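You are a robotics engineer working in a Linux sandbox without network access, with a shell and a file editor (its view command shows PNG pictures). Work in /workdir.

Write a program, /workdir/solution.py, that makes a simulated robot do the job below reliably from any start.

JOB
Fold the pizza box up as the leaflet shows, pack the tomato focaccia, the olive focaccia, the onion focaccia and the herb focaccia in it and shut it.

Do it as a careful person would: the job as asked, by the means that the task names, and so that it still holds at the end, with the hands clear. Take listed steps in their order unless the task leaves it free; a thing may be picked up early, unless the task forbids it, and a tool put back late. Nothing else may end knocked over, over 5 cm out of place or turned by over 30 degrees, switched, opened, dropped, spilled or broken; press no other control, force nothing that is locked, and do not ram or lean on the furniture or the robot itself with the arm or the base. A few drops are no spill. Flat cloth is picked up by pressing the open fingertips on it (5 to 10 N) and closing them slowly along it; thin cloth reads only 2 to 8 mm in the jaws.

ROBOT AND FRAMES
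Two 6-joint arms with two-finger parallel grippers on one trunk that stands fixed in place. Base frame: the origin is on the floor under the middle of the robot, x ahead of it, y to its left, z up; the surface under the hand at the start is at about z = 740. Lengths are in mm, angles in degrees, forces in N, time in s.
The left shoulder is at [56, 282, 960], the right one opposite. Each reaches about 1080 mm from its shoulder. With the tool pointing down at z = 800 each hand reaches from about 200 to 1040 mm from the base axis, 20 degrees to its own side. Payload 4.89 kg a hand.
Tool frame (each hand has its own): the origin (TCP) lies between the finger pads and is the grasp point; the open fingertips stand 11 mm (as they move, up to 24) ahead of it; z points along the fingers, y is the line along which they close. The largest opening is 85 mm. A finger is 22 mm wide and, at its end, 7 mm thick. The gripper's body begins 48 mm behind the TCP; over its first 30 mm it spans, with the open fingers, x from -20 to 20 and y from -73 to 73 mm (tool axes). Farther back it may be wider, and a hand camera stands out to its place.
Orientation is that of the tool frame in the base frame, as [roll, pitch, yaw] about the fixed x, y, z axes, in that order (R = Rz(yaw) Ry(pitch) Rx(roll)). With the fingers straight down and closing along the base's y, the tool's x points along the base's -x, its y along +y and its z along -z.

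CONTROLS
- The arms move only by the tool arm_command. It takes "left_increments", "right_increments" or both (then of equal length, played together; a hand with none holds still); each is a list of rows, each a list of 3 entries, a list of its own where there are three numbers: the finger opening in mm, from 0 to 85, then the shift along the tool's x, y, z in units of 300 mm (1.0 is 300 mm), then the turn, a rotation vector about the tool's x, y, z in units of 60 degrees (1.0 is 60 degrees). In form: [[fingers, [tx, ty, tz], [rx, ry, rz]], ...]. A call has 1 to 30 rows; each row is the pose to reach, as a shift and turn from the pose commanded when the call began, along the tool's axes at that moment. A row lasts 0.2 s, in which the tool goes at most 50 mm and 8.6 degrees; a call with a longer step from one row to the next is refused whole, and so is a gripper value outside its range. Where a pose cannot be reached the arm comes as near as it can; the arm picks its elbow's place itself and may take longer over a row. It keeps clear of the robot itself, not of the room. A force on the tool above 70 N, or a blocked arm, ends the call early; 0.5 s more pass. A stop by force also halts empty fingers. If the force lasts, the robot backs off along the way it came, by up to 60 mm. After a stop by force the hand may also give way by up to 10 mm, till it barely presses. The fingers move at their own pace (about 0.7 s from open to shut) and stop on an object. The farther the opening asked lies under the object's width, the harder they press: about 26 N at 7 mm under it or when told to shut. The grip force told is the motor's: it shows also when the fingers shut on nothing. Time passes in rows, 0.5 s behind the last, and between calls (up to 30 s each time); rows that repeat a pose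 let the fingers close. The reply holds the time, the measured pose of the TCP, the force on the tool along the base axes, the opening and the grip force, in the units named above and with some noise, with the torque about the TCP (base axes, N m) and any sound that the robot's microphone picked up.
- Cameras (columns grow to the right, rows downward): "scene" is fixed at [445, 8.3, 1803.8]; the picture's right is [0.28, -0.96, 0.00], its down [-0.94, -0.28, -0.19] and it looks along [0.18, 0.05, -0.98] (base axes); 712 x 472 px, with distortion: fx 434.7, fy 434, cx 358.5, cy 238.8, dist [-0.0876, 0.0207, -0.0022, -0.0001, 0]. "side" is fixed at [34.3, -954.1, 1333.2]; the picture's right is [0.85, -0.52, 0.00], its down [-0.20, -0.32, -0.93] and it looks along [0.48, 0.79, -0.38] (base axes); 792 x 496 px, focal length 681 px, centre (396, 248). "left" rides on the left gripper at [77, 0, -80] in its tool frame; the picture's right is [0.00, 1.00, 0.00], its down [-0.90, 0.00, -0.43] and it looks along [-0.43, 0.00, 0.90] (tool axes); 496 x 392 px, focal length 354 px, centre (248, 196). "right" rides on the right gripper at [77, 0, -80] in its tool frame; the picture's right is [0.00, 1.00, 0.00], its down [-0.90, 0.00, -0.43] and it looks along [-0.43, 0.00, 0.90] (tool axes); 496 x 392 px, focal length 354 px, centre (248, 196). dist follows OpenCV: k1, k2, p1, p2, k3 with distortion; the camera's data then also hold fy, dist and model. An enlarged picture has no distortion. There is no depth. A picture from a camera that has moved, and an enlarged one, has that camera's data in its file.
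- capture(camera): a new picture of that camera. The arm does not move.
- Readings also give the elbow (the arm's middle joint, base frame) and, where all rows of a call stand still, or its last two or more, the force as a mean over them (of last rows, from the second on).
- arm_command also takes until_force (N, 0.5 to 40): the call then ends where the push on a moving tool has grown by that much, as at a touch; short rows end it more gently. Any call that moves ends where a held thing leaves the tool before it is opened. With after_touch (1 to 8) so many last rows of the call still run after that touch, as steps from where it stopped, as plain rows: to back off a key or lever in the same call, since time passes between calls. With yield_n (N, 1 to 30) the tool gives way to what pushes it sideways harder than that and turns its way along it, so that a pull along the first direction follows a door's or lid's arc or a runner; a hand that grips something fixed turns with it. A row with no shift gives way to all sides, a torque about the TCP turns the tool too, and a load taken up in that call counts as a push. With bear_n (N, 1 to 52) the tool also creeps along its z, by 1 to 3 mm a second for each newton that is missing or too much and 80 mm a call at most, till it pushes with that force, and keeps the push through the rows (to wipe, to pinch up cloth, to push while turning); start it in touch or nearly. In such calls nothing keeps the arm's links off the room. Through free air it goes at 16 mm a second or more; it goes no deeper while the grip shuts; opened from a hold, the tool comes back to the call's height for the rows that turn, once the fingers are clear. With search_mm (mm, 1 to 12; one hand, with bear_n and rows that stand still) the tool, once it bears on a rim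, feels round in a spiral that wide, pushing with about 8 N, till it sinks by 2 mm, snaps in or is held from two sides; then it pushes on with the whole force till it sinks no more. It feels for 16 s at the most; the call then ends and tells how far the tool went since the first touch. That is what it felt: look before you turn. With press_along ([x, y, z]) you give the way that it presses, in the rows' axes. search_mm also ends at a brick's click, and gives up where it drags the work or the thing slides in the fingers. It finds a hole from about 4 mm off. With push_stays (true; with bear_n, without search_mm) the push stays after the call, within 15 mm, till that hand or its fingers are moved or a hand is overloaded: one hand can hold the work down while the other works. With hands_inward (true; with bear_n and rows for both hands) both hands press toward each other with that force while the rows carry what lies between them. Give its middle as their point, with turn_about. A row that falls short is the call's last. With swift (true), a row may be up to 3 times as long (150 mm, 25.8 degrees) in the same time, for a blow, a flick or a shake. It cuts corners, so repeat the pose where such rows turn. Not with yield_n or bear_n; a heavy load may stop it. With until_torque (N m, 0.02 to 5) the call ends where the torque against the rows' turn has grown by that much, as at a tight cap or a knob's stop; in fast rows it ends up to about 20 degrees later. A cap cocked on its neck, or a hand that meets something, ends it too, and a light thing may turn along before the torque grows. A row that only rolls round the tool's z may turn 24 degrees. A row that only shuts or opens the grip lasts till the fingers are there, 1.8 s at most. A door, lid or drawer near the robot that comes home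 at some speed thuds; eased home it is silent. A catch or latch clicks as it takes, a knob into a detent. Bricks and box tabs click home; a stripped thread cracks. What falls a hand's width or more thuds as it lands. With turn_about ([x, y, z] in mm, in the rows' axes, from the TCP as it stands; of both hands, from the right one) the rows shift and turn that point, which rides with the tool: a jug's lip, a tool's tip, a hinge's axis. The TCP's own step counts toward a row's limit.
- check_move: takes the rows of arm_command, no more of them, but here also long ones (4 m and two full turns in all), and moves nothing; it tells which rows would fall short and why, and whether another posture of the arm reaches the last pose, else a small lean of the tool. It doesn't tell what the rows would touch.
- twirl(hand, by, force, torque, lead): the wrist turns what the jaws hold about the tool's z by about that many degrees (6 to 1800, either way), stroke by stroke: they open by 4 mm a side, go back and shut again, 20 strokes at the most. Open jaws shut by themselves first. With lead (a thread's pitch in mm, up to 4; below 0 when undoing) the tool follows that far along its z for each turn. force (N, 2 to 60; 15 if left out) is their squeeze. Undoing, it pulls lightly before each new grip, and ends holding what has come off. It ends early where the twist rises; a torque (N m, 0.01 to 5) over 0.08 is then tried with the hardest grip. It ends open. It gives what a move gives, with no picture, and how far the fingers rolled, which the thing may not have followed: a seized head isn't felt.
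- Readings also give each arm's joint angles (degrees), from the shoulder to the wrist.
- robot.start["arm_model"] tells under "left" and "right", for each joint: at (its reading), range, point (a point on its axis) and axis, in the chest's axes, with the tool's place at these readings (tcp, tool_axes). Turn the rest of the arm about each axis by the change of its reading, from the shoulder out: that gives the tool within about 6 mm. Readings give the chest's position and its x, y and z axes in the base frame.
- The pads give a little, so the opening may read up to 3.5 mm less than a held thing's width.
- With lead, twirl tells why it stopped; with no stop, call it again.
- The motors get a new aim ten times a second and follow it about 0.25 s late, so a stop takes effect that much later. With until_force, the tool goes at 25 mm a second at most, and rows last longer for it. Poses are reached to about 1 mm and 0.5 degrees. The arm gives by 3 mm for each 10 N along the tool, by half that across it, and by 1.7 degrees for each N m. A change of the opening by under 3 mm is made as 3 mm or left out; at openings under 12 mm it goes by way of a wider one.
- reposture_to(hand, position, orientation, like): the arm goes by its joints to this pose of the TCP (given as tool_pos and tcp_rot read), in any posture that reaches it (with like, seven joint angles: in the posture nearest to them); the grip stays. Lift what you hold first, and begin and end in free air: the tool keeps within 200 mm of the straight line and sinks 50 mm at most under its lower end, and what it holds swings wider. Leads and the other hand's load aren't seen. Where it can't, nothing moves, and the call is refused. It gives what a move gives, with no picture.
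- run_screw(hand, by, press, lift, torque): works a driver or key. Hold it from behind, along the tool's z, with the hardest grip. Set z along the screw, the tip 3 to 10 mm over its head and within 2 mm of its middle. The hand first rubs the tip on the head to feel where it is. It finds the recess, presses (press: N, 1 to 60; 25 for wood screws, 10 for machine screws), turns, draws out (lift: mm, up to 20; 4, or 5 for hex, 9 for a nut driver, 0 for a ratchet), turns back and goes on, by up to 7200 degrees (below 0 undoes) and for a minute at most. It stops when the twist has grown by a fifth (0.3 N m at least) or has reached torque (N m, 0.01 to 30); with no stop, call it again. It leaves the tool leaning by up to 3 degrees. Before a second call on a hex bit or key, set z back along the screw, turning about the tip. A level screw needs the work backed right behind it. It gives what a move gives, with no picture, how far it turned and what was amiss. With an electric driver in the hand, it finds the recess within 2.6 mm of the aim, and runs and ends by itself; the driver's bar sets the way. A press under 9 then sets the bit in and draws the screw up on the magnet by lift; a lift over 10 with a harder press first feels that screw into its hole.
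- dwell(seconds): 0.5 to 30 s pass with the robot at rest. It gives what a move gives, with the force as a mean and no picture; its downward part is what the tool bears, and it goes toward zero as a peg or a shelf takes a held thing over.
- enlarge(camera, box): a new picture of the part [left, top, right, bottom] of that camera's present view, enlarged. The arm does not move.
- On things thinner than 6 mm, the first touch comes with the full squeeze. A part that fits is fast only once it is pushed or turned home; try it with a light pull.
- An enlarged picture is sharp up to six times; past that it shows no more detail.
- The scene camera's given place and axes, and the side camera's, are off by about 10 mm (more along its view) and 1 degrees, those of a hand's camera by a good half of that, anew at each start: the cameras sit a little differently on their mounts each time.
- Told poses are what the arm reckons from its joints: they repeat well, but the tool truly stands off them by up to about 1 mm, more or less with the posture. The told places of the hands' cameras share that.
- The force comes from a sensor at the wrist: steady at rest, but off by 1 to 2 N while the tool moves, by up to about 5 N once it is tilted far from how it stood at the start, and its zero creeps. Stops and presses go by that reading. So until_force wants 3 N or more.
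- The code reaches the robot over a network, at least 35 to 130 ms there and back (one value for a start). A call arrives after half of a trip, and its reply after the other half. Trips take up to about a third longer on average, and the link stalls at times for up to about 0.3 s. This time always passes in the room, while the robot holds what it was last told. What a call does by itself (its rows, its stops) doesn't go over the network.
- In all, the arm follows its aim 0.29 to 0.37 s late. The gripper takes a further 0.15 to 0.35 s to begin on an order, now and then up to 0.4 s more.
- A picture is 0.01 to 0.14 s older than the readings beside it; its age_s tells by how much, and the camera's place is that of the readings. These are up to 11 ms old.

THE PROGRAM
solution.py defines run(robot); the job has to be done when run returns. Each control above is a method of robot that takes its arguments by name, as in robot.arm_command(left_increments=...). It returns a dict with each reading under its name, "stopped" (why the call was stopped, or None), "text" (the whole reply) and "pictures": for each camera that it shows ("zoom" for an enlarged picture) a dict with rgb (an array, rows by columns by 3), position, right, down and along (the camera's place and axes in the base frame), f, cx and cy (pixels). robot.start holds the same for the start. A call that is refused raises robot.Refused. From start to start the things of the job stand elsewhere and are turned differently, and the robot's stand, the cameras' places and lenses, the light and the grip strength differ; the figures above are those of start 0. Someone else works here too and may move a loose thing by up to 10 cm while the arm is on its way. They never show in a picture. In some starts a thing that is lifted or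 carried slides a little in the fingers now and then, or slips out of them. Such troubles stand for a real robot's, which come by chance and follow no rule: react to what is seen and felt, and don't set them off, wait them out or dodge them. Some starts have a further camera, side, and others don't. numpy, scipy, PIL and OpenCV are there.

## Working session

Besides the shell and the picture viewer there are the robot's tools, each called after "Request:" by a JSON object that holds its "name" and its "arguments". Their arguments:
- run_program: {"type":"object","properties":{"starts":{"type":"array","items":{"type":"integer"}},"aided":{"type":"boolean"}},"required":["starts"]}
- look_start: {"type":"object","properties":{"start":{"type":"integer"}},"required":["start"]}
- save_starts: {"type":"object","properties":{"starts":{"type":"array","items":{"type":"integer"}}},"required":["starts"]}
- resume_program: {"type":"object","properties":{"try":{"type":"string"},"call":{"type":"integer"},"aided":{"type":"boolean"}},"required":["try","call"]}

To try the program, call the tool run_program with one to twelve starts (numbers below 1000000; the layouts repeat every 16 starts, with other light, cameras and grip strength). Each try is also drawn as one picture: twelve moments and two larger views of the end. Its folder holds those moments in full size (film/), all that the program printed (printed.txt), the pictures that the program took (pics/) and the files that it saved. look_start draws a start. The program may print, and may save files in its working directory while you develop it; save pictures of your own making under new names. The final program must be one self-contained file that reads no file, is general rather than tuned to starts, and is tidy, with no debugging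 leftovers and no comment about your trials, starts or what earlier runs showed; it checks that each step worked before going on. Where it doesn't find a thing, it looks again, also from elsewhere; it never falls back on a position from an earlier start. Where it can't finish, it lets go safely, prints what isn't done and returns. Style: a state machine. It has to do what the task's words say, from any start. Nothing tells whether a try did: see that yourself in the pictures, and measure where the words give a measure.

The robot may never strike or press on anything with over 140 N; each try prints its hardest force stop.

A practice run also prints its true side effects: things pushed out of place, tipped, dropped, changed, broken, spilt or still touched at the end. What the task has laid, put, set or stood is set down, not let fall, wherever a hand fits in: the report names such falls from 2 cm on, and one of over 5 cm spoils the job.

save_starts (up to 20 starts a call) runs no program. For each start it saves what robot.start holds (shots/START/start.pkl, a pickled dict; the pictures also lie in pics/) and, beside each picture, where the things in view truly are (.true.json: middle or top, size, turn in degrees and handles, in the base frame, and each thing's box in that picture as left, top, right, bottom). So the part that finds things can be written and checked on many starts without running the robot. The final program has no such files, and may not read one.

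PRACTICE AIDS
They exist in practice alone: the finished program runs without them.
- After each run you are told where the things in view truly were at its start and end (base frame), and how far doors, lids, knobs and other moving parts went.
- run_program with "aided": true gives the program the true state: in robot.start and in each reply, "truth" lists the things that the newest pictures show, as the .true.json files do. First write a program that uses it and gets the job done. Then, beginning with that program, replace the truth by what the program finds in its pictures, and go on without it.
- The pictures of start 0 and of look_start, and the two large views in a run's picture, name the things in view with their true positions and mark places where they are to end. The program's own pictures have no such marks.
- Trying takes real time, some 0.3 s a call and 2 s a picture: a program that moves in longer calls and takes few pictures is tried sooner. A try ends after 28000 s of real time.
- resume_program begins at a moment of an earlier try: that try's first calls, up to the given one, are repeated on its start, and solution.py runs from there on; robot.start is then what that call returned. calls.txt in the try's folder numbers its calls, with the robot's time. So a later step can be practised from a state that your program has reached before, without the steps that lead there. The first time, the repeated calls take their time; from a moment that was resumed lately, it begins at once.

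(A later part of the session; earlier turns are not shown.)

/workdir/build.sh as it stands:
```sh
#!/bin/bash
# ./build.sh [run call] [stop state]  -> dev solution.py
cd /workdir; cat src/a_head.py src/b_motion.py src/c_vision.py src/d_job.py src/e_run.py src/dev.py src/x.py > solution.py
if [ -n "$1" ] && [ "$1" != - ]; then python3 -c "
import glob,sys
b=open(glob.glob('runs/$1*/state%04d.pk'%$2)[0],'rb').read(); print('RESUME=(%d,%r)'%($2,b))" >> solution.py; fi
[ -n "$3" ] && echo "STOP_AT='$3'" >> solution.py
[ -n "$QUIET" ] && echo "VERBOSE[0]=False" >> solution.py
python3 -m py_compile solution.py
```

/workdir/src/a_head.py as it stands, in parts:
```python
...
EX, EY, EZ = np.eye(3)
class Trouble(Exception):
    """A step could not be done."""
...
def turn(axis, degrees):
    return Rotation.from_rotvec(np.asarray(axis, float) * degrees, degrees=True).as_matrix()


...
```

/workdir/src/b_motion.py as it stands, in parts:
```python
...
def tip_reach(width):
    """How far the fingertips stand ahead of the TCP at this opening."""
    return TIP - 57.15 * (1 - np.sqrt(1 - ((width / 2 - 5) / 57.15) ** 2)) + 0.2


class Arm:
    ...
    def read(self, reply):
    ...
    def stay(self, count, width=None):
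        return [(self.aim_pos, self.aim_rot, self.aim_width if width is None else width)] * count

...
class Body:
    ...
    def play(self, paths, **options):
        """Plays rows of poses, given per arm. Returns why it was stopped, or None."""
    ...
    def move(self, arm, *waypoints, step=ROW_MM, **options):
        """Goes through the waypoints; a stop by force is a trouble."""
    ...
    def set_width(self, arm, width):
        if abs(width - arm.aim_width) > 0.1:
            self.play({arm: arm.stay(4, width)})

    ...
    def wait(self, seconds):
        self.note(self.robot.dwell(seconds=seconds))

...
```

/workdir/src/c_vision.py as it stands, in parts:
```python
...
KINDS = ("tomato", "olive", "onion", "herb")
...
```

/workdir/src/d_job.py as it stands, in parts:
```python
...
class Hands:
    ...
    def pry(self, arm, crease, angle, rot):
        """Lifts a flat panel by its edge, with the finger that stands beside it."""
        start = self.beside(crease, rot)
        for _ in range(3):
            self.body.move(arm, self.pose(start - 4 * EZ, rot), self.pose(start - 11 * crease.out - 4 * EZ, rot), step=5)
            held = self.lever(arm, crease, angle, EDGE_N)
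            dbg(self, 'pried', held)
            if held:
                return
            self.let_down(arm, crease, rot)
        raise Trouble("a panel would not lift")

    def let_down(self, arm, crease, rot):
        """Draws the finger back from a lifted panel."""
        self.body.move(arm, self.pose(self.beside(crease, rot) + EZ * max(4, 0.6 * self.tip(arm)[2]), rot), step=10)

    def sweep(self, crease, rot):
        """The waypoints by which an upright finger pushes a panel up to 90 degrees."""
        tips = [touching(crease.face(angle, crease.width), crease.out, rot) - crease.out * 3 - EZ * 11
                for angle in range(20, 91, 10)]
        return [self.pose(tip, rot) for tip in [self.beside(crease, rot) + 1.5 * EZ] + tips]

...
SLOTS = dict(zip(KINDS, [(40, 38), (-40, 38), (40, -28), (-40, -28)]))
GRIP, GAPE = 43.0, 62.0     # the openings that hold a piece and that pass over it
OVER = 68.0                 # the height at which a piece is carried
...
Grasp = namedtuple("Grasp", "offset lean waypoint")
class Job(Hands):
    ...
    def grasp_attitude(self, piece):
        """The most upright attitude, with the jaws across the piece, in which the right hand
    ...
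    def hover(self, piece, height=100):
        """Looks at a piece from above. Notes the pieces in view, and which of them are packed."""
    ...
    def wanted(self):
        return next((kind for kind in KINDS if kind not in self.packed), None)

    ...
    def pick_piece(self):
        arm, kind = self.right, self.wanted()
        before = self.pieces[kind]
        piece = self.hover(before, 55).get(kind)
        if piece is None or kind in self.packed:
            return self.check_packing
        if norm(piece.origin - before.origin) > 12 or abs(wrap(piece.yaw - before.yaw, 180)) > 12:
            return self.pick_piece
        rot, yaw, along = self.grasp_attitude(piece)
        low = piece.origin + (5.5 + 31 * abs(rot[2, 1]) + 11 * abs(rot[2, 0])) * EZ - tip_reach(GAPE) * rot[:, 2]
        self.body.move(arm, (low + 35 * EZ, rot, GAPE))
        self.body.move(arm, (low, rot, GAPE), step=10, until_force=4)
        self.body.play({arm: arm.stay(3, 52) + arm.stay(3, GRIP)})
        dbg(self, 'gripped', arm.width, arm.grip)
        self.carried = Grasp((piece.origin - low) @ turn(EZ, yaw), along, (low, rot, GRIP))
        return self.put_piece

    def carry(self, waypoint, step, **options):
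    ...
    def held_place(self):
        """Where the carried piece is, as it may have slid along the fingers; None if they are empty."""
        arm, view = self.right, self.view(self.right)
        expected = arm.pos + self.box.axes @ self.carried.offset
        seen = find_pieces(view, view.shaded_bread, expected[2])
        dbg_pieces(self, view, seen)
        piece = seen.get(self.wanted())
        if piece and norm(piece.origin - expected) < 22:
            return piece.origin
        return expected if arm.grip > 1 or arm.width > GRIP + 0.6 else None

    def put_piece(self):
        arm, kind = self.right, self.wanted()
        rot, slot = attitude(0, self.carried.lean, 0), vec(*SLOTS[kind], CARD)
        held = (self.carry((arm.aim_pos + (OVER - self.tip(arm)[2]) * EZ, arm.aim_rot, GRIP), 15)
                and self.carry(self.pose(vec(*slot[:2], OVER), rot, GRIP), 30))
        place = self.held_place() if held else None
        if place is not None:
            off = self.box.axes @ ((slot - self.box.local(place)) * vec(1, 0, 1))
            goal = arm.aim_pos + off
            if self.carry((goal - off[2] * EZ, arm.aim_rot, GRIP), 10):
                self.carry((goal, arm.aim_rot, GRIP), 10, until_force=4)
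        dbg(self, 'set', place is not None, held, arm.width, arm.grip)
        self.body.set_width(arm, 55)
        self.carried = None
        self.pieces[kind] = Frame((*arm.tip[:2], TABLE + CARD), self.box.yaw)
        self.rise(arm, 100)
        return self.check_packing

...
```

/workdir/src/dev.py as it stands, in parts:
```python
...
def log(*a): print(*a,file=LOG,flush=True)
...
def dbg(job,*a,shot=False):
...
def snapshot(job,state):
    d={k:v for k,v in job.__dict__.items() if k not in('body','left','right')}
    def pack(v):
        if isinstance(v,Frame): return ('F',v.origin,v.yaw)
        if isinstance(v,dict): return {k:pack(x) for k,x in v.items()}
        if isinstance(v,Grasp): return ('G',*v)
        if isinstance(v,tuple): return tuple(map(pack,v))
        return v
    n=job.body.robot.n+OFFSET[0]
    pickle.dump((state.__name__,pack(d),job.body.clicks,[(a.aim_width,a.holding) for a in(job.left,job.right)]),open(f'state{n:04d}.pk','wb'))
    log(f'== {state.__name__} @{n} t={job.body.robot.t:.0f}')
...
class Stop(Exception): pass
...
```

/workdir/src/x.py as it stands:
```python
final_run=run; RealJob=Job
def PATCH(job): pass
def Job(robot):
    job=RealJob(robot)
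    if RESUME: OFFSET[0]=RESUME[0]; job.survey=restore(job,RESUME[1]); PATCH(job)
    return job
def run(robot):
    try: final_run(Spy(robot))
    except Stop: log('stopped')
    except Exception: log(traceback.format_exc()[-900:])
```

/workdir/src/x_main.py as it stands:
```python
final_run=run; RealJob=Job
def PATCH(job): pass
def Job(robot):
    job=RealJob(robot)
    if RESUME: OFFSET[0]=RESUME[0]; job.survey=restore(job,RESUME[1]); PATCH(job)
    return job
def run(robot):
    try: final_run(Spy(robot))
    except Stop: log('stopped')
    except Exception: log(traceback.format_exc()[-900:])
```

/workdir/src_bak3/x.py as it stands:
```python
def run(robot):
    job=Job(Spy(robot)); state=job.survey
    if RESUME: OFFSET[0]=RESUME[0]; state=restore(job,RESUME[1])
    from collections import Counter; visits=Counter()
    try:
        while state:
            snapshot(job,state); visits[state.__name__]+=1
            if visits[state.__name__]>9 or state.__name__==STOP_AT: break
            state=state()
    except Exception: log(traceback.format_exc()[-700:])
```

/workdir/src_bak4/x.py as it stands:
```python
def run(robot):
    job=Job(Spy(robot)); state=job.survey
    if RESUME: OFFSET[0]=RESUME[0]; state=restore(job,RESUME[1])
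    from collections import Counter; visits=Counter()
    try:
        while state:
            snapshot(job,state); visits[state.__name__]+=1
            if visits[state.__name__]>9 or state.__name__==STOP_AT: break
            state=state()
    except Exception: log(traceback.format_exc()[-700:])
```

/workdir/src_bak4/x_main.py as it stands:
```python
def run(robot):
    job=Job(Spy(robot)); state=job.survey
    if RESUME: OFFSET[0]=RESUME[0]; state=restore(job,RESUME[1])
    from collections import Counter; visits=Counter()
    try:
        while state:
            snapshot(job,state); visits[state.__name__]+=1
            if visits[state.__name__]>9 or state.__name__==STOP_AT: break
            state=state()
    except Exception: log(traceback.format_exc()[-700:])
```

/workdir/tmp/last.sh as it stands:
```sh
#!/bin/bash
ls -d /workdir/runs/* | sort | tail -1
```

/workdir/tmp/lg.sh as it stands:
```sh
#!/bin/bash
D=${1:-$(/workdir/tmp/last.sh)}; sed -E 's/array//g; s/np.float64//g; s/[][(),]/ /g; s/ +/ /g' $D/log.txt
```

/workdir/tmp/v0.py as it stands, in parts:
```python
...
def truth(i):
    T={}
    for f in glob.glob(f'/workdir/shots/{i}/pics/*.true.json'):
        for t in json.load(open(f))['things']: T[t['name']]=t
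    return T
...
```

```bash
cd /workdir && tmp/lg.sh runs/050_start6 | sed -n '/#294/,/#322/p' | cut -c1-260;  tmp/lg.sh runs/050_start3 | sed -n '/#328/,/#393/p' | cut -c1-260
```

```text
 #294 set True True 44.0 2.6 | | R 38.5 37.8 4.8 F 1.3 0.8 0.8 
== check_packing @296 t=610
 #300 see29 173 0.95 moved -0.1 0.2 0.0 err 0.2 -0.2 0.1 | 
 #300 pcs30 tomato 641.4 133. 741.5 179 err 0.4 -1. -1. 1 tilt 0 ;
== find_piece @300 t=615
 #303 pcs31 onion 790.7 -311.6 750. 12 err -1.3 -0.6 0.5 0 tilt 0 ; olive 786. -231.5 750. 6 err -1. -0.5 0.5 0 tilt 0 ;
== pick_piece @303 t=619
 #306 pcs32 onion 790.3 -311.6 750. 12 err -1.7 -0.6 0.5 0 tilt 0 ; olive 785.8 -231.4 750. 6 err -1.2 -0.4 0.5 0 tilt 0 ;
 STOP stopped in row 6 right hand : the held thing left the tool; the commanded pose is now the measured one
 #309 gripped 43.1 1.2 | | R 197. -323. 11.4 F 0.9 0.9 0.3 
== put_piece @309 t=628
 #313 pcs33 olive 563.4 136.7 806.4 177 err 1.4 -0.3 -0.1 -1 tilt 0 ;
 #315 set True True 43.1 1.4 | | R -43.2 37.8 5. F 1. 0.8 0.7 
== check_packing @317 t=641
 #321 see34 174 0.96 moved 0.1 0. -0.0 err 0.3 -0.2 0.1 | 
 #321 pcs35 tomato 641.9 134.2 741.5 179 err 0.9 0.2 -1. 1 tilt 0 ; olive 559.5 136.5 741.5 179 err 0.5 -0.5 -1. 1 tilt 0 ;
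== find_piece @321 t=646
 #324 pcs36 onion 789.9 -312.3 750. 12 err -2.1 -1.3 0.5 0 tilt 0 ; herb 810.5 -390. 750. 6 err -1.5 -1. 0.5 0 tilt 0 ;
== pick_piece @324 t=650
 #327 pcs37 onion 789.5 -311.9 750. 12 err -2.5 -0.9 0.5 0 tilt 0 ; herb 809.9 -389.5 750. 6 err -2.1 -0.5 0.5 0 tilt 0 ;
 #330 gripped 44.0 2.4 | | R 204.1 -403.3 12.2 F 0.8 0.6 2.3 
== put_piece @330 t=658
 #334 pcs38 olive 564.7 108.2 807.6 -8 err 5.7 -28.8 65.1 -6 tilt 0 ; tomato 604.7 108.7 807.6 15 err -36.3 -25.3 65.1 17 tilt 0 ; onion 641.1 69.5 807.6 0 err 1.1 0.5 0.1 2 tilt 0 ;
 #336 set True True 44.0 2.5 | | R 37.3 -28. 5. F 0.3 0.8 2.1 
== check_packing @338 t=671
 #342 see39 174 0.95 moved -0.2 -0.1 0.0 err 0.1 -0.3 0.1 | 
 #342 pcs40 onion 637.8 69.3 741.5 179 err 0.8 0.3 -1. 1 tilt 0 ; tomato 641.6 134.8 741.5 178 err 0.6 0.8 -1. 0 tilt 0 ; olive 559.3 135.7 741.5 178 err 0.3 -1.3 -1. 0 tilt 0 ;
== find_piece @342 t=676
 #345 pcs41 herb 810.5 -389.9 750. 6 err -1.5 -0.9 0.5 0 tilt 0 ;
== pick_piece @345 t=681
 #348 pcs42 herb 810. -389.9 750. 6 err -2. -0.9 0.5 0 tilt 0 ;
 #351 gripped 44.0 3.0 | | R 227.4 -479.6 11.9 F 1.4 1. 1.9 
== put_piece @351 t=688
 #355 pcs43 olive 526.4 110.4 806.5 -7 err -32.6 -26.6 64. -5 tilt 0 ; herb 560.9 72.3 806.5 -1 err 1.9 1.3 -0. 1 tilt 0 ;
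 #357 set True True 44.0 2.1 | | R -42.5 -28. 4.6 F 1.3 0.8 2.2 
== check_packing @359 t=702
 #363 see44 176 0.96 moved -0. -0.2 -0.0 err 0.1 -0.4 0.1 | 
 #363 pcs45 onion 637.6 69.6 741.5 179 err 0.6 0.6 -1. 1 tilt 0 ; herb 557.1 71.1 741.5 178 err 0.1 -0.9 -1. 0 tilt 0 ; tomato 641.5 135.1 741.5 178 err 0.5 1.1 -1. 0 tilt 0 ; olive 559.5 136.6 741.5 179 err 0.5 -0.4 -1. 1 tilt 0 ;
== shut @363 t=707
 #371 half | nB=90 BW=90 LID=52 fB=90 | L 0.6 69.7 76. F -3.2 1.1 2.3 
 #374 low | LID=73 | L 0.3 60.8 54.4 F -2.3 0.9 1. R -0.8 -149.9 80.4 F 0.1 0.3 -0.1 
 #375 tucked | BW=87 LID=77 FL=104 | L 1. 61.5 54.8 F -2. 4. 0.5 R -0. -85.1 66.3 F -0.4 -4.3 0.4 
 #376 entered | LID=82 FL=99 | L 1.6 61.5 48.9 F -0.5 3.9 8.8 R -0.2 -87.8 54.2 F -0.3 -3.3 -1.5 
 #379 down | LID=94 FL=91 | L 0.6 59.7 31.1 F -1.5 -0.9 2.6 R 0.3 -159.2 110. F 0.1 0.9 -0.1 
== check_lid @380 t=757
 #387 see46 249 0.96 moved -0.6 0.1 0.1 err 0.5 -0.3 0.2 BW=86 87 LID=99 94 | FL=86
 #387 end True | |
 #328 set True True 44.1 2.7 | | R -41.3 37.8 5.3 F -0.1 0.7 1.1 
== check_packing @330 t=681
 #334 see36 171 0.92 moved -0.2 0. 0.0 err -0.1 -1.5 -0.1 | 
 #334 pcs37 tomato 735.1 131.6 741.5 179 err 0.1 -1.4 -1. -1 tilt 0 ; olive 653.4 130.6 741.5 0 err 0.4 -2.4 -1. 0 tilt 0 ;
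== find_piece @334 t=686
 #337 pcs38 onion 904.5 -231.4 750. 91 err 0.5 -2.4 0.5 0 tilt 0 ; herb 984.6 -226.2 750. 85 err 0.6 -3.2 0.5 0 tilt 0 ;
== pick_piece @337 t=690
 #340 pcs39 onion 904.8 -231.7 750. 91 err 0.8 -2.7 0.5 0 tilt 0 ; herb 984.4 -226.7 750. 85 err 0.4 -3.7 0.5 0 tilt 0 ;
 STOP stopped in row 6 right hand : the held thing left the tool; the commanded pose is now the measured one
 #343 gripped 44.1 2.0 | | R 213.4 -325.2 11.4 F -0.4 1. 1. 
== put_piece @343 t=698
 #347 pcs40 olive 659.3 104.5 806.3 -16 err 6.3 -28.5 63.8 -16 tilt 0 ; tomato 699.8 105.4 806.3 0 err -35.2 -27.6 63.8 0 tilt 0 ; onion 736.7 66.3 806.3 1 err 2.7 -0.7 -0.2 1 tilt 0 ;
 #349 set True True 43.5 1.4 | | R 35. -27.8 4.8 F 0.1 1.1 1.1 
== check_packing @351 t=711
 #355 see41 174 0.88 moved 0.2 0.2 -0.0 err 0.2 -1.3 -0.1 | 
 #355 pcs42 onion 729. 67. 741.5 180 err -0. -0. -1. 0 tilt 0 ; tomato 735.3 132.9 741.5 180 err 0.3 -0.1 -1. 0 tilt 0 ; olive 653.5 130.5 741.5 1 err 0.5 -2.5 -1. 1 tilt 0 ;
== find_piece @355 t=716
 #358 pcs43 herb 984.4 -225.9 750. 85 err 0.4 -2.9 0.5 0 tilt 0 ;
== pick_piece @358 t=720
 #361 pcs44 herb 984.2 -226.7 750. 85 err 0.2 -3.7 0.5 0 tilt 0 ;
 STOP stopped in row 6 right hand : the held thing left the tool; the commanded pose is now the measured one
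 #364 gripped 44.5 3.5 | | R 294.1 -320.7 17. F -0.2 1.4 1.4 
== put_piece @364 t=729
 STOP stopped in row 3 right hand : the held thing left the tool; the commanded pose is now the measured one
 #365 set False False 43.5 0.5 | | R 294.2 -321. 48.7 F -0.5 1.2 0.1 
== check_packing @367 t=733
 #371 see45 173 0.94 moved 0.3 -0.2 -0.0 err 0.4 -1.5 -0.1 | 
 #371 pcs46 onion 729.1 67. 741.5 0 err 0.1 -0. -1. 0 tilt 0 ; tomato 735.6 132.7 741.5 179 err 0.6 -0.3 -1. -1 tilt 0 ; olive 653.6 130.1 741.5 0 err 0.6 -2.9 -1. 0 tilt 0 ;
== find_piece @371 t=738
 #374 pcs47 herb 987. -225.2 750. 85 err -1. -1.2 0.5 -1 tilt 0 ;
== pick_piece @374 t=742
 #377 pcs48 herb 988.6 -226.8 750. 86 err 0.6 -2.8 0.5 0 tilt 0 ;
 STOP stopped in row 6 right hand : the held thing left the tool; the commanded pose is now the measured one
 #380 gripped 44.1 2.3 | | R 298.1 -321.1 16.8 F -0.7 1.4 1.7 
== put_piece @380 t=753
 #384 pcs49 olive 622.3 108.1 800.7 -6 err -30.7 -24.9 58.2 -6 tilt 0 ; herb 653.5 66. 800.7 178 err -1.5 -2. 8.2 -2 tilt 4 ;
 STOP stopped in row 6 right hand : the force on the tool changed by as much as was asked; the commanded pose now l
 #386 set True True 43.1 1.0 | | R -41. -27.8 12.5 F -0.3 1.1 0.4 
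== check_packing @388 t=766
 #392 see50 176 0.94 moved -0.1 -0.1 0.0 err 0.3 -1.6 -0.1 | 
 #392 pcs51 onion 729.5 66.8 741.5 1 err 0.5 -0.2 -1. 1 tilt 0 ; herb 654.5 66.9 741.5 1 err 0.5 -1.1 -1. 1 tilt 0 ; tomato 735.7 132.3 741.5 179 err 0.7 -0.7 -1. -1 tilt 0 ; olive 653.6 132. 741.5 179 err 0.6 -1. -1. -1 tilt 0 ;
== shut @392 t=771
 #399 half | nB=90 BW=90 LID=52 | L 0.4 69.9 75.4 F -1.7 1.7 1.4 
 #402 low | LID=74 | L 0.8 60.5 53.9 F -0.2 0.6 0.9 R 0.5 -150.2 80.2 F -0.2 1.1 0.1 
 #403 tucked | BW=86 LID=78 FL=104 | L 1.1 62.2 54.4 F -0.8 4.9 0.9 R 0.5 -85.3 67.1 F 0.7 -4.8 -0.1 
 #404 entered | LID=82 FL=99 | L 1. 61.6 48.3 F -1.9 5.9 8.4 R 0.2 -88.1 54.1 F 0.5 -2.7 -1.3 
 #407 down | LID=94 FL=91 | L 0.9 59.6 30.8 F -0.5 -0.3 2. R 0.2 -159.8 110.4 F -0. 0.9 0. 
== check_lid @408 t=821
 #415 see52 264 0.97 moved -0.1 -2. 0.1 err 0.2 -1.6 -0.1 BW=86 88 LID=98 94 | FL=86
 #415 end True | |
```

```bash
cd /workdir && cp src/x_main.py src/x.py && cat >> src/x.py <<'E'
def PATCH(job):
    def exp():
        self=job; arm=job.right; kind=job.wanted()
        piece=self.hover(self.pieces[kind],55)[kind]
        rot,yaw,along=self.grasp_attitude(piece)
        low = piece.origin + (5.5 + 31 * abs(rot[2, 1]) + 11 * abs(rot[2, 0])) * EZ - tip_reach(GAPE) * rot[:, 2]
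        self.body.move(arm, (low + 35 * EZ, rot, GAPE)); self.body.move(arm, (low, rot, GAPE), step=10, until_force=4)
        for w in (48,47,47,46,46,46,45,45,45,45,45,44,44,44,44,44,43,43,43,43,43,43,42,42,41,45):
            t0=self.body.robot.t
            st=self.body.play({arm: arm.stay(3, 52) + arm.stay(3, w)}); a=(arm.width,arm.grip,round(self.body.robot.t-t0,1)); f=arm.force
            self.body.wait(1.5); log(w,a,(arm.width,arm.grip),f,bool(st))
            self.body.play({arm: arm.stay(3, 62)})
        raise Stop()
    job.survey=exp
E
QUIET=1 ./build.sh 050_start6 303
```

```text
(no output)
```

Request:
{"name": "resume_program", "arguments": {"try": "050_start6", "call": 303, "aided": true}}

```text
start 6: the program ran to its end; ended at 619 s after 0 calls; force stops 0; side effects: none; picture: runs/051_start6/film.png
truly, at the start (base frame, mm): pizza box middle [627.0, 121.0, 741.0], turned -3.0 degrees; tomato focaccia middle [767.0, -153.0, 760.0], turned -168.0 degrees; pizza box inside top [627.0, 123.0, 743.0], turned -3.0 degrees; olive focaccia middle [787.0, -231.0, 760.0], turned -174.0 degrees; onion focaccia middle [792.0, -311.0, 760.0], turned -168.0 degrees; herb focaccia middle [812.0, -389.0, 760.0], turned -174.0 degrees; pizza box left side middle [512.0, 126.0, 741.0], turned to 0.0 degrees (shut 90.0, open 0.0); pizza box left back ear middle [518.0, 247.0, 741.0], turned to 0.0 degrees (shut 90.0, open 0.0); pizza box back wall middle [633.0, 242.0, 741.0], turned to -0.0 degrees (shut 90.0, open 0.0); pizza box left front ear middle [506.0, 4.0, 741.0], turned to -0.0 degrees (shut 90.0, open 0.0); pizza box front wall middle [621.0, 0.0, 741.0], turned to -0.0 degrees (shut 90.0, open 0.0); pizza box left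 lid wing middle [533.0, 365.0, 741.0], turned to 0.0 degrees (shut 90.0, open 0.0); pizza box wall top middle [620.0, -27.0, 741.0], turned to -0.0 degrees (shut 90.0, open 0.0); pizza box right side middle [743.0, 115.0, 741.0], turned to 0.0 degrees (shut 90.0, open 0.0); pizza box lid middle [638.0, 357.0, 741.0], turned to 0.0 degrees (shut 90.0, open 0.0); pizza box right back ear middle [748.0, 236.0, 741.0], turned to 0.0 degrees (shut 90.0, open 0.0)
truly, at the end (base frame, mm): pizza box middle [599.0, 98.0, 741.0], turned -2.0 degrees; tomato focaccia middle [641.0, 134.0, 753.0], turned 178.0 degrees; pizza box inside top [599.0, 100.0, 743.0], turned -2.0 degrees; olive focaccia middle [787.0, -231.0, 760.0], turned -174.0 degrees; onion focaccia middle [792.0, -311.0, 760.0], turned -168.0 degrees; herb focaccia middle [812.0, -389.0, 760.0], turned -174.0 degrees; pizza box lid flap middle [608.0, 380.0, 896.0], turned to 60.6 degrees (shut 90.0, open 0.0); focaccia board middle [789.0, -271.0, 745.0], turned -171.0 degrees; pizza box lid middle [605.0, 308.0, 823.0], turned to -0.8 degrees (shut 90.0, open 0.0); pizza box left lid wing middle [518.0, 302.0, 841.0], turned to 89.7 degrees (shut 90.0, open 0.0); pizza box right lid wing middle [691.0, 297.0, 841.0], turned to 93.1 degrees (shut 90.0, open 0.0); pizza box right front ear middle [658.0, 3.0, 766.0], turned to 89.6 degrees (shut 90.0, open 0.0); pizza box wall top middle [596.0, 5.0, 790.0], turned to 86.5 degrees (shut 90.0, open 0.0); pizza box front wall middle [596.0, 1.0, 766.0], turned to 89.4 degrees (shut 90.0, open 0.0); pizza box inner wall middle [596.0, 9.0, 766.0], turned to 92.6 degrees (shut 90.0, open 0.0); pizza box back wall middle [602.0, 214.0, 756.0], turned to 36.4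 degrees (shut 90.0, open 0.0)
truly, parts that move: pizza box left side turns from 90 (shut) to 0 (open) degrees: 0 at the start, 0 to 139 on the way, 89 at the end; pizza box left back ear turns from 90 (shut) to 0 (open) degrees: 0 at the start, -9.3 to 148.7 on the way, 86.9 at the end; pizza box back wall turns from 90 (shut) to 0 (open) degrees: -0 at the start, -0.2 to 90.5 on the way, 36.4 at the end; pizza box left front ear turns from 90 (shut) to 0 (open) degrees: -0 at the start, -9.3 to 141.1 on the way, 89.6 at the end; pizza box front wall turns from 90 (shut) to 0 (open) degrees: -0 at the start, -0 to 92.6 on the way, 89.4 at the end; pizza box left lid wing turns from 90 (shut) to 0 (open) degrees: 0 at the start, 0 to 155.4 on the way, 89.7 at the end; pizza box wall top turns from 90 (shut) to 0 (open) degrees: -0 at the start, -0 to 86.6 on the way, 86.5 at the end; pizza box right side turns from 90 (shut) to 0 (open) degrees: 0 at the start, 0 to 139.1 on the way, 89 at the end
```

```bash
cd /workdir && tmp/lg.sh runs/051_start6 | cut -c1-120
```

```text
Traceback most recent call last :
 File "solution.py" line 1515 in run
 try: final_run Spy robot 
 ~~~~~~~~~^^^^^^^^^^^^
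 File "solution.py" line 1389 in run
 dbg_state job state 
 ~~~~~~~~~^^^^^^^^^^^^
 File "solution.py" line 1501 in dbg_state
 snapshot job state 
 ~~~~~~~~^^^^^^^^^^^
 File "solution.py" line 1484 in snapshot
 pickle.dump state.__name__ pack d job.body.clicks a.aim_width a.holding for a in job.left job.right open f'state{n:04d}
 ~~~~~~~~~~~^^^^^^^^^^^^^^^^^^^^^^^^^^^^^^^^^^^^^^^^^^^^^^^^^^^^^^^^^^^^^^^^^^^^^^^^^^^^^^^^^^^^^^^^^^^^^^^^^^^^^^^^^^^^
AttributeError: Can't get local object 'PATCH.<locals>.exp'
```

```bash
cd /workdir && sed -i "s/if k not in('body','left','right')}/if k not in('body','left','right') and not callable(v)}/" src/dev.py && grep -c "not callable" src/dev.py && tail -5 src/x.py && QUIET=1 ./build.sh 050_start6 303
```

```text
1
            st=self.body.play({arm: arm.stay(3, 52) + arm.stay(3, w)}); a=(arm.width,arm.grip,round(self.body.robot.t-t0,1)); f=arm.force
            self.body.wait(1.5); log(w,a,(arm.width,arm.grip),f,bool(st))
            self.body.play({arm: arm.stay(3, 62)})
        raise Stop()
    job.survey=exp
```

Request:
{"name": "resume_program", "arguments": {"try": "050_start6", "call": 303, "aided": false}}

```text
start 6: the program ran to its end; ended at 791 s after 83 calls; force stops 0; side effects: focaccia broken; picture: runs/052_start6/film.png
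truly, at the start (base frame, mm): pizza box middle [627.0, 121.0, 741.0], turned -3.0 degrees; tomato focaccia middle [767.0, -153.0, 760.0], turned -168.0 degrees; pizza box inside top [627.0, 123.0, 743.0], turned -3.0 degrees; olive focaccia middle [787.0, -231.0, 760.0], turned -174.0 degrees; onion focaccia middle [792.0, -311.0, 760.0], turned -168.0 degrees; herb focaccia middle [812.0, -389.0, 760.0], turned -174.0 degrees; pizza box left side middle [512.0, 126.0, 741.0], turned to 0.0 degrees (shut 90.0, open 0.0); pizza box left back ear middle [518.0, 247.0, 741.0], turned to 0.0 degrees (shut 90.0, open 0.0); pizza box back wall middle [633.0, 242.0, 741.0], turned to -0.0 degrees (shut 90.0, open 0.0); pizza box left front ear middle [506.0, 4.0, 741.0], turned to -0.0 degrees (shut 90.0, open 0.0); pizza box front wall middle [621.0, 0.0, 741.0], turned to -0.0 degrees (shut 90.0, open 0.0); pizza box left lid wing middle [533.0, 365.0, 741.0], turned to 0.0 degrees (shut 90.0, open 0.0); pizza box wall top middle [620.0, -27.0, 741.0], turned to -0.0 degrees (shut 90.0, open 0.0); pizza box right side middle [743.0, 115.0, 741.0], turned to 0.0 degrees (shut 90.0, open 0.0); pizza box lid middle [638.0, 357.0, 741.0], turned to 0.0 degrees (shut 90.0, open 0.0); pizza box right back ear middle [748.0, 236.0, 741.0], turned to 0.0 degrees (shut 90.0, open 0.0)
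truly, at the end (base frame, mm): pizza box middle [599.0, 98.0, 741.0], turned -2.0 degrees; tomato focaccia middle [641.0, 134.0, 753.0], turned 178.0 degrees; pizza box inside top [599.0, 100.0, 743.0], turned -2.0 degrees; olive focaccia middle [787.0, -231.0, 760.0], turned -174.0 degrees; onion focaccia middle [792.0, -311.0, 760.0], turned -168.0 degrees; herb focaccia middle [812.0, -389.0, 760.0], turned -174.0 degrees; focaccia board middle [789.0, -271.0, 745.0], turned -171.0 degrees; pizza box lid flap middle [608.0, 380.0, 896.0], turned to 60.6 degrees (shut 90.0, open 0.0); pizza box lid middle [605.0, 308.0, 823.0], turned to -0.8 degrees (shut 90.0, open 0.0); pizza box left lid wing middle [518.0, 302.0, 841.0], turned to 89.7 degrees (shut 90.0, open 0.0); pizza box right lid wing middle [691.0, 297.0, 841.0], turned to 93.1 degrees (shut 90.0, open 0.0); pizza box front wall middle [596.0, 1.0, 766.0], turned to 89.4 degrees (shut 90.0, open 0.0); pizza box wall top middle [596.0, 5.0, 790.0], turned to 86.5 degrees (shut 90.0, open 0.0); pizza box back wall middle [602.0, 214.0, 756.0], turned to 36.4 degrees (shut 90.0, open 0.0); pizza box right side middle [691.0, 95.0, 766.0], turned to 89.0 degrees (shut 90.0, open 0.0); pizza box left back ear middle [537.0, 195.0, 766.0], turned to 86.9 degrees (shut 90.0, open 0.0)
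truly, parts that move: pizza box left side turns from 90 (shut) to 0 (open) degrees: 0 at the start, 0 to 0 on the way, 0 at the end; pizza box left back ear turns from 90 (shut) to 0 (open) degrees: 0 at the start, 0 to 86.9 on the way, 86.9 at the end; pizza box back wall turns from 90 (shut) to 0 (open) degrees: -0 at the start, -0 to 36.4 on the way, 36.4 at the end; pizza box left front ear turns from 90 (shut) to 0 (open) degrees: -0 at the start, -0 to -0 on the way, -0 at the end; pizza box front wall turns from 90 (shut) to 0 (open) degrees: -0 at the start, -0 to 89.4 on the way, 89.4 at the end; pizza box left lid wing turns from 90 (shut) to 0 (open) degrees: 0 at the start, 0 to 89.7 on the way, 89.7 at the end; pizza box wall top turns from 90 (shut) to 0 (open) degrees: -0 at the start, -0 to 86.5 on the way, 86.5 at the end; pizza box right side turns from 90 (shut) to 0 (open) degrees: 0 at the start, 0 to 89 on the way, 89 at the end
```

```bash
cd /workdir && tmp/lg.sh | cut -c1-120
```

```text
== exp @303 t=619
 #3 pcs0 onion 790. -311.5 750. 12 olive 785.4 -231.7 750. 6
48 48.4 0.0 2.5 48.4 0.0 0.5 -0.2 0.9 False
47 47.7 1.0 2.5 47.7 0.8 0.5 -0.3 0.6 False
47 47.1 0.8 2.5 47.1 0.6 0.6 0.1 0.6 False
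46 46.5 1.1 2.5 46.5 1.2 0.4 -0.1 1.2 False
46 45.3 1.6 2.6 45.3 1.2 0.3 -0.3 1.4 False
46 46.5 1.4 2.6 46.5 2.1 0.4 -0.1 1.1 False
45 44.3 1.6 2.6 44.3 2.1 0.7 -0.1 1.1 False
45 44.3 1.7 2.6 44.3 2.0 0.8 -0.1 0.8 False
45 44.3 2.3 2.9 44.3 1.8 0.6 -0.1 1.5 False
 STOP stopped in row 6 right hand : the held thing left the tool; the commanded pose is now the measured one
45 45.3 0.0 2.8 45.6 0.3 0.7 -0.4 0.9 True
45 45.0 1.0 2.7 45.3 0.7 0.7 -0.4 1.1 False
44 44.3 1.0 2.7 44.3 1.2 0.6 -0.3 1.1 False
 STOP stopped in row 6 right hand : the held thing left the tool; the commanded pose is now the measured one
44 44.0 0.0 2.7 44.3 0.7 0.6 -0.2 0.5 True
44 45.0 1.2 2.7 45.0 1.6 0.9 -0.3 0.7 False
44 45.0 0.8 2.7 45.3 0.6 0.8 -0.2 0.4 False
44 44.3 0.9 2.6 44.3 1.5 0.8 -0.2 0.7 False
 STOP stopped in row 6 right hand : the held thing left the tool; the commanded pose is now the measured one
43 42.8 0.1 2.7 43.1 0.2 0.6 -0.4 1.1 True
43 43.7 1.0 2.6 43.7 0.9 0.6 -0.4 1. False
43 43.1 0.8 2.5 43.1 1.1 0.6 -0.4 1.3 False
43 43.7 1.1 2.7 43.1 0.2 0.9 -0.4 1.1 False
43 43.7 1.2 2.6 43.7 0.3 0.5 -0.4 1. False
43 44.0 1.0 2.8 44.0 1.1 0.7 -0.5 1.1 False
42 42.5 0.9 2.4 42.5 1.0 0.5 -0.4 1.3 False
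42 41.5 2.1 2.9 41.5 0.8 0.8 -0.6 1.6 False
 STOP stopped in row 6 right hand : the held thing left the tool; the commanded pose is now the measured one
41 41.5 0.7 2.8 41.2 1.3 0.8 -0.2 0.6 True
45 45.3 0.0 2.6 45.3 0.1 0.7 0.1 0.7 False
stopped
```

```bash
cd /workdir; cp src/x_main.py src/x.py && cat >> src/x.py <<'E'
def PATCH(job):
    def exp():
        self=job; arm=job.right
        for kind,steps,n in (('olive',(52,49,46),30),('onion',(51,48,45),24),('herb',(50,47,44),16),('olive',(46,),16)):
            piece=self.hover(self.pieces[kind],55)[kind]
            rot,yaw,along=self.grasp_attitude(piece)
            low = piece.origin + (5.5 + 31 * abs(rot[2, 1]) + 11 * abs(rot[2, 0])) * EZ - tip_reach(GAPE) * rot[:, 2]
            self.body.move(arm, (low + 35 * EZ, rot, GAPE)); self.body.move(arm, (low, rot, GAPE), step=10, until_force=4)
            o=[]
            for i in range(n):
                st=self.body.play({arm: sum([arm.stay(3, w) for w in steps],[])}); o.append(f'{arm.width}/{arm.grip}'+'!'*bool(st))
                self.body.play({arm: arm.stay(3, 62)})
            log(kind,steps,*o)
        raise Stop()
    job.survey=exp
E
QUIET=1 ./build.sh 050_start6 303
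```

```text
(no output)
```

Request:
{"name": "resume_program", "arguments": {"try": "050_start6", "call": 303, "aided": false}}

```text
start 6: the program ran to its end; ended at 1024 s after 195 calls; force stops 0; side effects: none; picture: runs/053_start6/film.png
truly, at the start (base frame, mm): pizza box middle [627.0, 121.0, 741.0], turned -3.0 degrees; tomato focaccia middle [767.0, -153.0, 760.0], turned -168.0 degrees; pizza box inside top [627.0, 123.0, 743.0], turned -3.0 degrees; olive focaccia middle [787.0, -231.0, 760.0], turned -174.0 degrees; onion focaccia middle [792.0, -311.0, 760.0], turned -168.0 degrees; herb focaccia middle [812.0, -389.0, 760.0], turned -174.0 degrees; pizza box left side middle [512.0, 126.0, 741.0], turned to 0.0 degrees (shut 90.0, open 0.0); pizza box left back ear middle [518.0, 247.0, 741.0], turned to 0.0 degrees (shut 90.0, open 0.0); pizza box back wall middle [633.0, 242.0, 741.0], turned to -0.0 degrees (shut 90.0, open 0.0); pizza box left front ear middle [506.0, 4.0, 741.0], turned to -0.0 degrees (shut 90.0, open 0.0); pizza box front wall middle [621.0, 0.0, 741.0], turned to -0.0 degrees (shut 90.0, open 0.0); pizza box left lid wing middle [533.0, 365.0, 741.0], turned to 0.0 degrees (shut 90.0, open 0.0); pizza box wall top middle [620.0, -27.0, 741.0], turned to -0.0 degrees (shut 90.0, open 0.0); pizza box right side middle [743.0, 115.0, 741.0], turned to 0.0 degrees (shut 90.0, open 0.0); pizza box lid middle [638.0, 357.0, 741.0], turned to 0.0 degrees (shut 90.0, open 0.0); pizza box right back ear middle [748.0, 236.0, 741.0], turned to 0.0 degrees (shut 90.0, open 0.0)
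truly, at the end (base frame, mm): pizza box middle [599.0, 98.0, 741.0], turned -2.0 degrees; tomato focaccia middle [641.0, 134.0, 753.0], turned 178.0 degrees; pizza box inside top [599.0, 100.0, 743.0], turned -2.0 degrees; olive focaccia middle [787.0, -230.0, 760.0], turned -174.0 degrees; onion focaccia middle [792.0, -311.0, 760.0], turned -168.0 degrees; herb focaccia middle [812.0, -389.0, 760.0], turned -174.0 degrees; focaccia board middle [789.0, -271.0, 745.0], turned -171.0 degrees; pizza box lid flap middle [608.0, 380.0, 896.0], turned to 60.6 degrees (shut 90.0, open 0.0); pizza box lid middle [605.0, 308.0, 823.0], turned to -0.8 degrees (shut 90.0, open 0.0); pizza box left lid wing middle [518.0, 302.0, 841.0], turned to 89.7 degrees (shut 90.0, open 0.0); pizza box right lid wing middle [691.0, 297.0, 841.0], turned to 93.1 degrees (shut 90.0, open 0.0); pizza box front wall middle [596.0, 1.0, 766.0], turned to 89.4 degrees (shut 90.0, open 0.0); pizza box wall top middle [596.0, 5.0, 790.0], turned to 86.5 degrees (shut 90.0, open 0.0); pizza box back wall middle [602.0, 214.0, 756.0], turned to 36.4 degrees (shut 90.0, open 0.0); pizza box right side middle [691.0, 95.0, 766.0], turned to 89.0 degrees (shut 90.0, open 0.0); pizza box left back ear middle [537.0, 195.0, 766.0], turned to 86.9 degrees (shut 90.0, open 0.0)
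truly, parts that move: pizza box left side turns from 90 (shut) to 0 (open) degrees: 0 at the start, 0 to 89 on the way, 89 at the end; pizza box left back ear turns from 90 (shut) to 0 (open) degrees: 0 at the start, 0 to 86.9 on the way, 86.9 at the end; pizza box back wall turns from 90 (shut) to 0 (open) degrees: -0 at the start, -0 to 36.4 on the way, 36.4 at the end; pizza box left front ear turns from 90 (shut) to 0 (open) degrees: -0 at the start, -0 to -0 on the way, -0 at the end; pizza box front wall turns from 90 (shut) to 0 (open) degrees: -0 at the start, -0 to 89.4 on the way, 89.4 at the end; pizza box left lid wing turns from 90 (shut) to 0 (open) degrees: 0 at the start, 0 to 89.7 on the way, 89.7 at the end; pizza box wall top turns from 90 (shut) to 0 (open) degrees: -0 at the start, -0 to 86.5 on the way, 86.5 at the end; pizza box right side turns from 90 (shut) to 0 (open) degrees: 0 at the start, 0 to 89 on the way, 89 at the end
```

```bash
cd /workdir && tmp/lg.sh | grep -v -E "STOP|pcs" | cut -c1-420
```

```text
== exp @303 t=619
olive 52 49 46 45.3/1.6 46.5/1.2 45.3/1.3 46.5/1.1 45.9/0.1! 46.5/1.0 46.8/1.2 46.8/0.3 46.5/1.4 46.5/0.6 46.8/0.6 45.9/1.1 46.5/1.2 46.8/0.7 46.5/0.8 46.5/1.1 46.8/1.2 45.9/1.2 46.5/0.5 46.8/0.9 45.9/1.8 46.5/0.9 46.8/1.1 45.9/1.4 46.5/1.1 46.8/1.2 46.5/1.5 46.5/1.5 46.8/0.8 45.9/1.1
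onion 51 48 45 45.6/1.0 45.0/2.1 45.6/1.4 45.0/1.6 45.0/1.5 45.0/1.2 45.0/1.7 45.0/1.9 45.0/1.0 45.0/1.4 45.0/2.1 45.0/1.8 45.0/2.1 45.0/1.7 45.0/1.5 45.0/1.7 45.0/1.8 45.0/1.7 45.0/1.5 45.0/1.4 45.0/1.9 45.0/1.2 45.0/1.6 45.0/1.7
herb 50 47 44 44.0/2.3 44.3/0.0! 44.0/0.8 44.3/0.8 43.1/1.4 44.3/0.5 43.1/1.2 44.3/0.8 42.8/1.4 44.3/1.4 42.8/1.5 44.3/1.1 44.3/0.6! 44.3/0.7 44.3/1.2 42.8/1.7
olive 46 46.5/0.7 46.5/1.1 46.8/0.6 45.9/1.3 46.5/1.4 46.8/0.5 45.9/1.0 46.5/1.4 46.8/1.3 45.9/0.7 46.5/1.4 46.8/0.2 45.9/0.8 46.5/1.2 46.8/0.9 46.8/0.1
stopped
```

```bash
cd /workdir; cp src/x_main.py src/x.py; python3 - <<'E'
p='src/d_job.py'; s=open(p).read()
def rep(a,b,n=1):
    global s
    assert s.count(a)==n,(a,s.count(a)); s=s.replace(a,b)
rep('GRIP, GAPE = 43.0, 62.0     # the openings that hold a piece and that pass over it','GRIP, GAPE = 45.6, 62.0     # the openings that hold a piece without a dent, and that pass over it')
rep('''        self.body.play({arm: arm.stay(3, 52) + arm.stay(3, GRIP)})
        dbg(self, 'gripped', arm.width, arm.grip)
        self.carried = Grasp((piece.origin - low) @ turn(EZ, yaw), along, (low, rot, GRIP))
        return self.put_piece
''','''        for _ in range(3):
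            stopped = self.body.play({arm: [row for more in (6.4, 3.2, 0) for row in arm.stay(3, GRIP + more)]})
            dbg(self, 'gripped', arm.width, arm.grip)
            if not stopped and self.feels_piece():
                self.carried = Grasp((piece.origin - low) @ turn(EZ, yaw), along, (low, rot, GRIP))
                return self.put_piece
            self.body.set_width(arm, 56)
            self.body.wait(4)
        raise Trouble(f"the fingers do not feel the {kind} focaccia")

    def feels_piece(self):
        forces = []
        for _ in range(6):
            self.body.wait(0.5)
            forces.append(self.right.grip)
        dbg(self, 'feel', np.mean(forces))
        return np.mean(forces) > 0.5
''')
rep('return expected if arm.grip > 1 or arm.width > GRIP + 0.6 else None','return expected if self.feels_piece() else None')
rep("self.body.set_width(arm, 55)\n        self.carried = None","self.body.set_width(arm, 56)\n        self.carried = None")
open(p,'w').write(s)
E
python3 - <<'E'
exec(open('/workdir/tmp/v0.py').read())
for i in range(16):
    T=truth(i); P=[T.get(k+' focaccia') for k in KINDS]
    print(i,T['pizza box']['centre'][:2],T['pizza box']['yaw'],[(int(p['centre'][0]),int(p['centre'][1]),int(p['yaw'])) for p in P if p],{tuple(p['size']) for p in P if p})
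E
QUIET=1 ./build.sh
```

```text
0 [623.0, 130.0] -4.0 [(816, -169, 113), (744, -205, 107), (666, -225, 113), (594, -261, 107)] {(68.0, 48.0, 21.0)}
1 [621.0, 51.0] 12.0 [(831, -122, -161), (860, -196, -167), (874, -276, -161), (903, -351, -167)] {(68.0, 48.0, 21.0)}
2 [837.0, 134.0] 15.0 [(765, -355, -25), (795, -280, -31), (840, -214, -25), (871, -139, -31)] {(68.0, 48.0, 21.0)}
3 [750.0, 148.0] 5.0 [(744, -224, -89), (824, -218, -95), (904, -229, -89), (984, -223, -95)] {(68.0, 48.0, 21.0)}
4 [764.0, 229.0] 1.0 [(983, -279, 46), (923, -226, 40), (874, -161, 46), (814, -108, 40)] {(68.0, 48.0, 21.0)}
5 [792.0, 42.0] -5.0 [(918, -383, -30), (954, -311, -36), (1004, -248, -30), (1040, -177, -36)] {(68.0, 48.0, 21.0)}
6 [627.0, 121.0] -3.0 [(767, -153, -168), (787, -231, -174), (792, -311, -168), (812, -389, -174)] {(68.0, 48.0, 21.0)}
7 [773.0, 162.0] -11.0 [(780, -275, -117), (853, -308, -123), (918, -355, -117), (991, -389, -123)] {(68.0, 48.0, 21.0)}
8 [797.0, -2.0] -12.0 [(930, -487, 18), (902, -411, 12), (889, -332, 18), (861, -257, 12)] {(68.0, 48.0, 21.0)}
9 [741.0, 265.0] -7.0 [(837, -354, 35), (788, -290, 29), (753, -218, 35), (704, -154, 29)] {(68.0, 48.0, 21.0)}
10 [800.0, 233.0] 7.0 [(999, -326, 13), (978, -249, 7), (973, -169, 13), (951, -91, 7)] {(68.0, 48.0, 21.0)}
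11 [822.0, 68.0] 14.0 [(964, -252, 84), (884, -247, 78), (806, -226, 84), (726, -221, 78)] {(68.0, 48.0, 21.0)}
12 [752.0, 133.0] -4.0 [(800, -509, -2), (799, -429, -8), (814, -350, -2), (814, -270, -8)] {(68.0, 48.0, 21.0)}
13 [802.0, 164.0] 0.0 [(747, -171, -96), (827, -175, -102), (905, -196, -96), (985, -200, -102)] {(68.0, 48.0, 21.0)}
14 [823.0, 194.0] 16.0 [(895, -360, 21), (863, -286, 15), (846, -208, 21), (814, -134, 15)] {(68.0, 48.0, 21.0)}
15 [835.0, 98.0] -2.0 [(944, -401, 6), (932, -322, 0), (936, -242, 6), (925, -162, 0)] {(68.0, 48.0, 21.0)}
```

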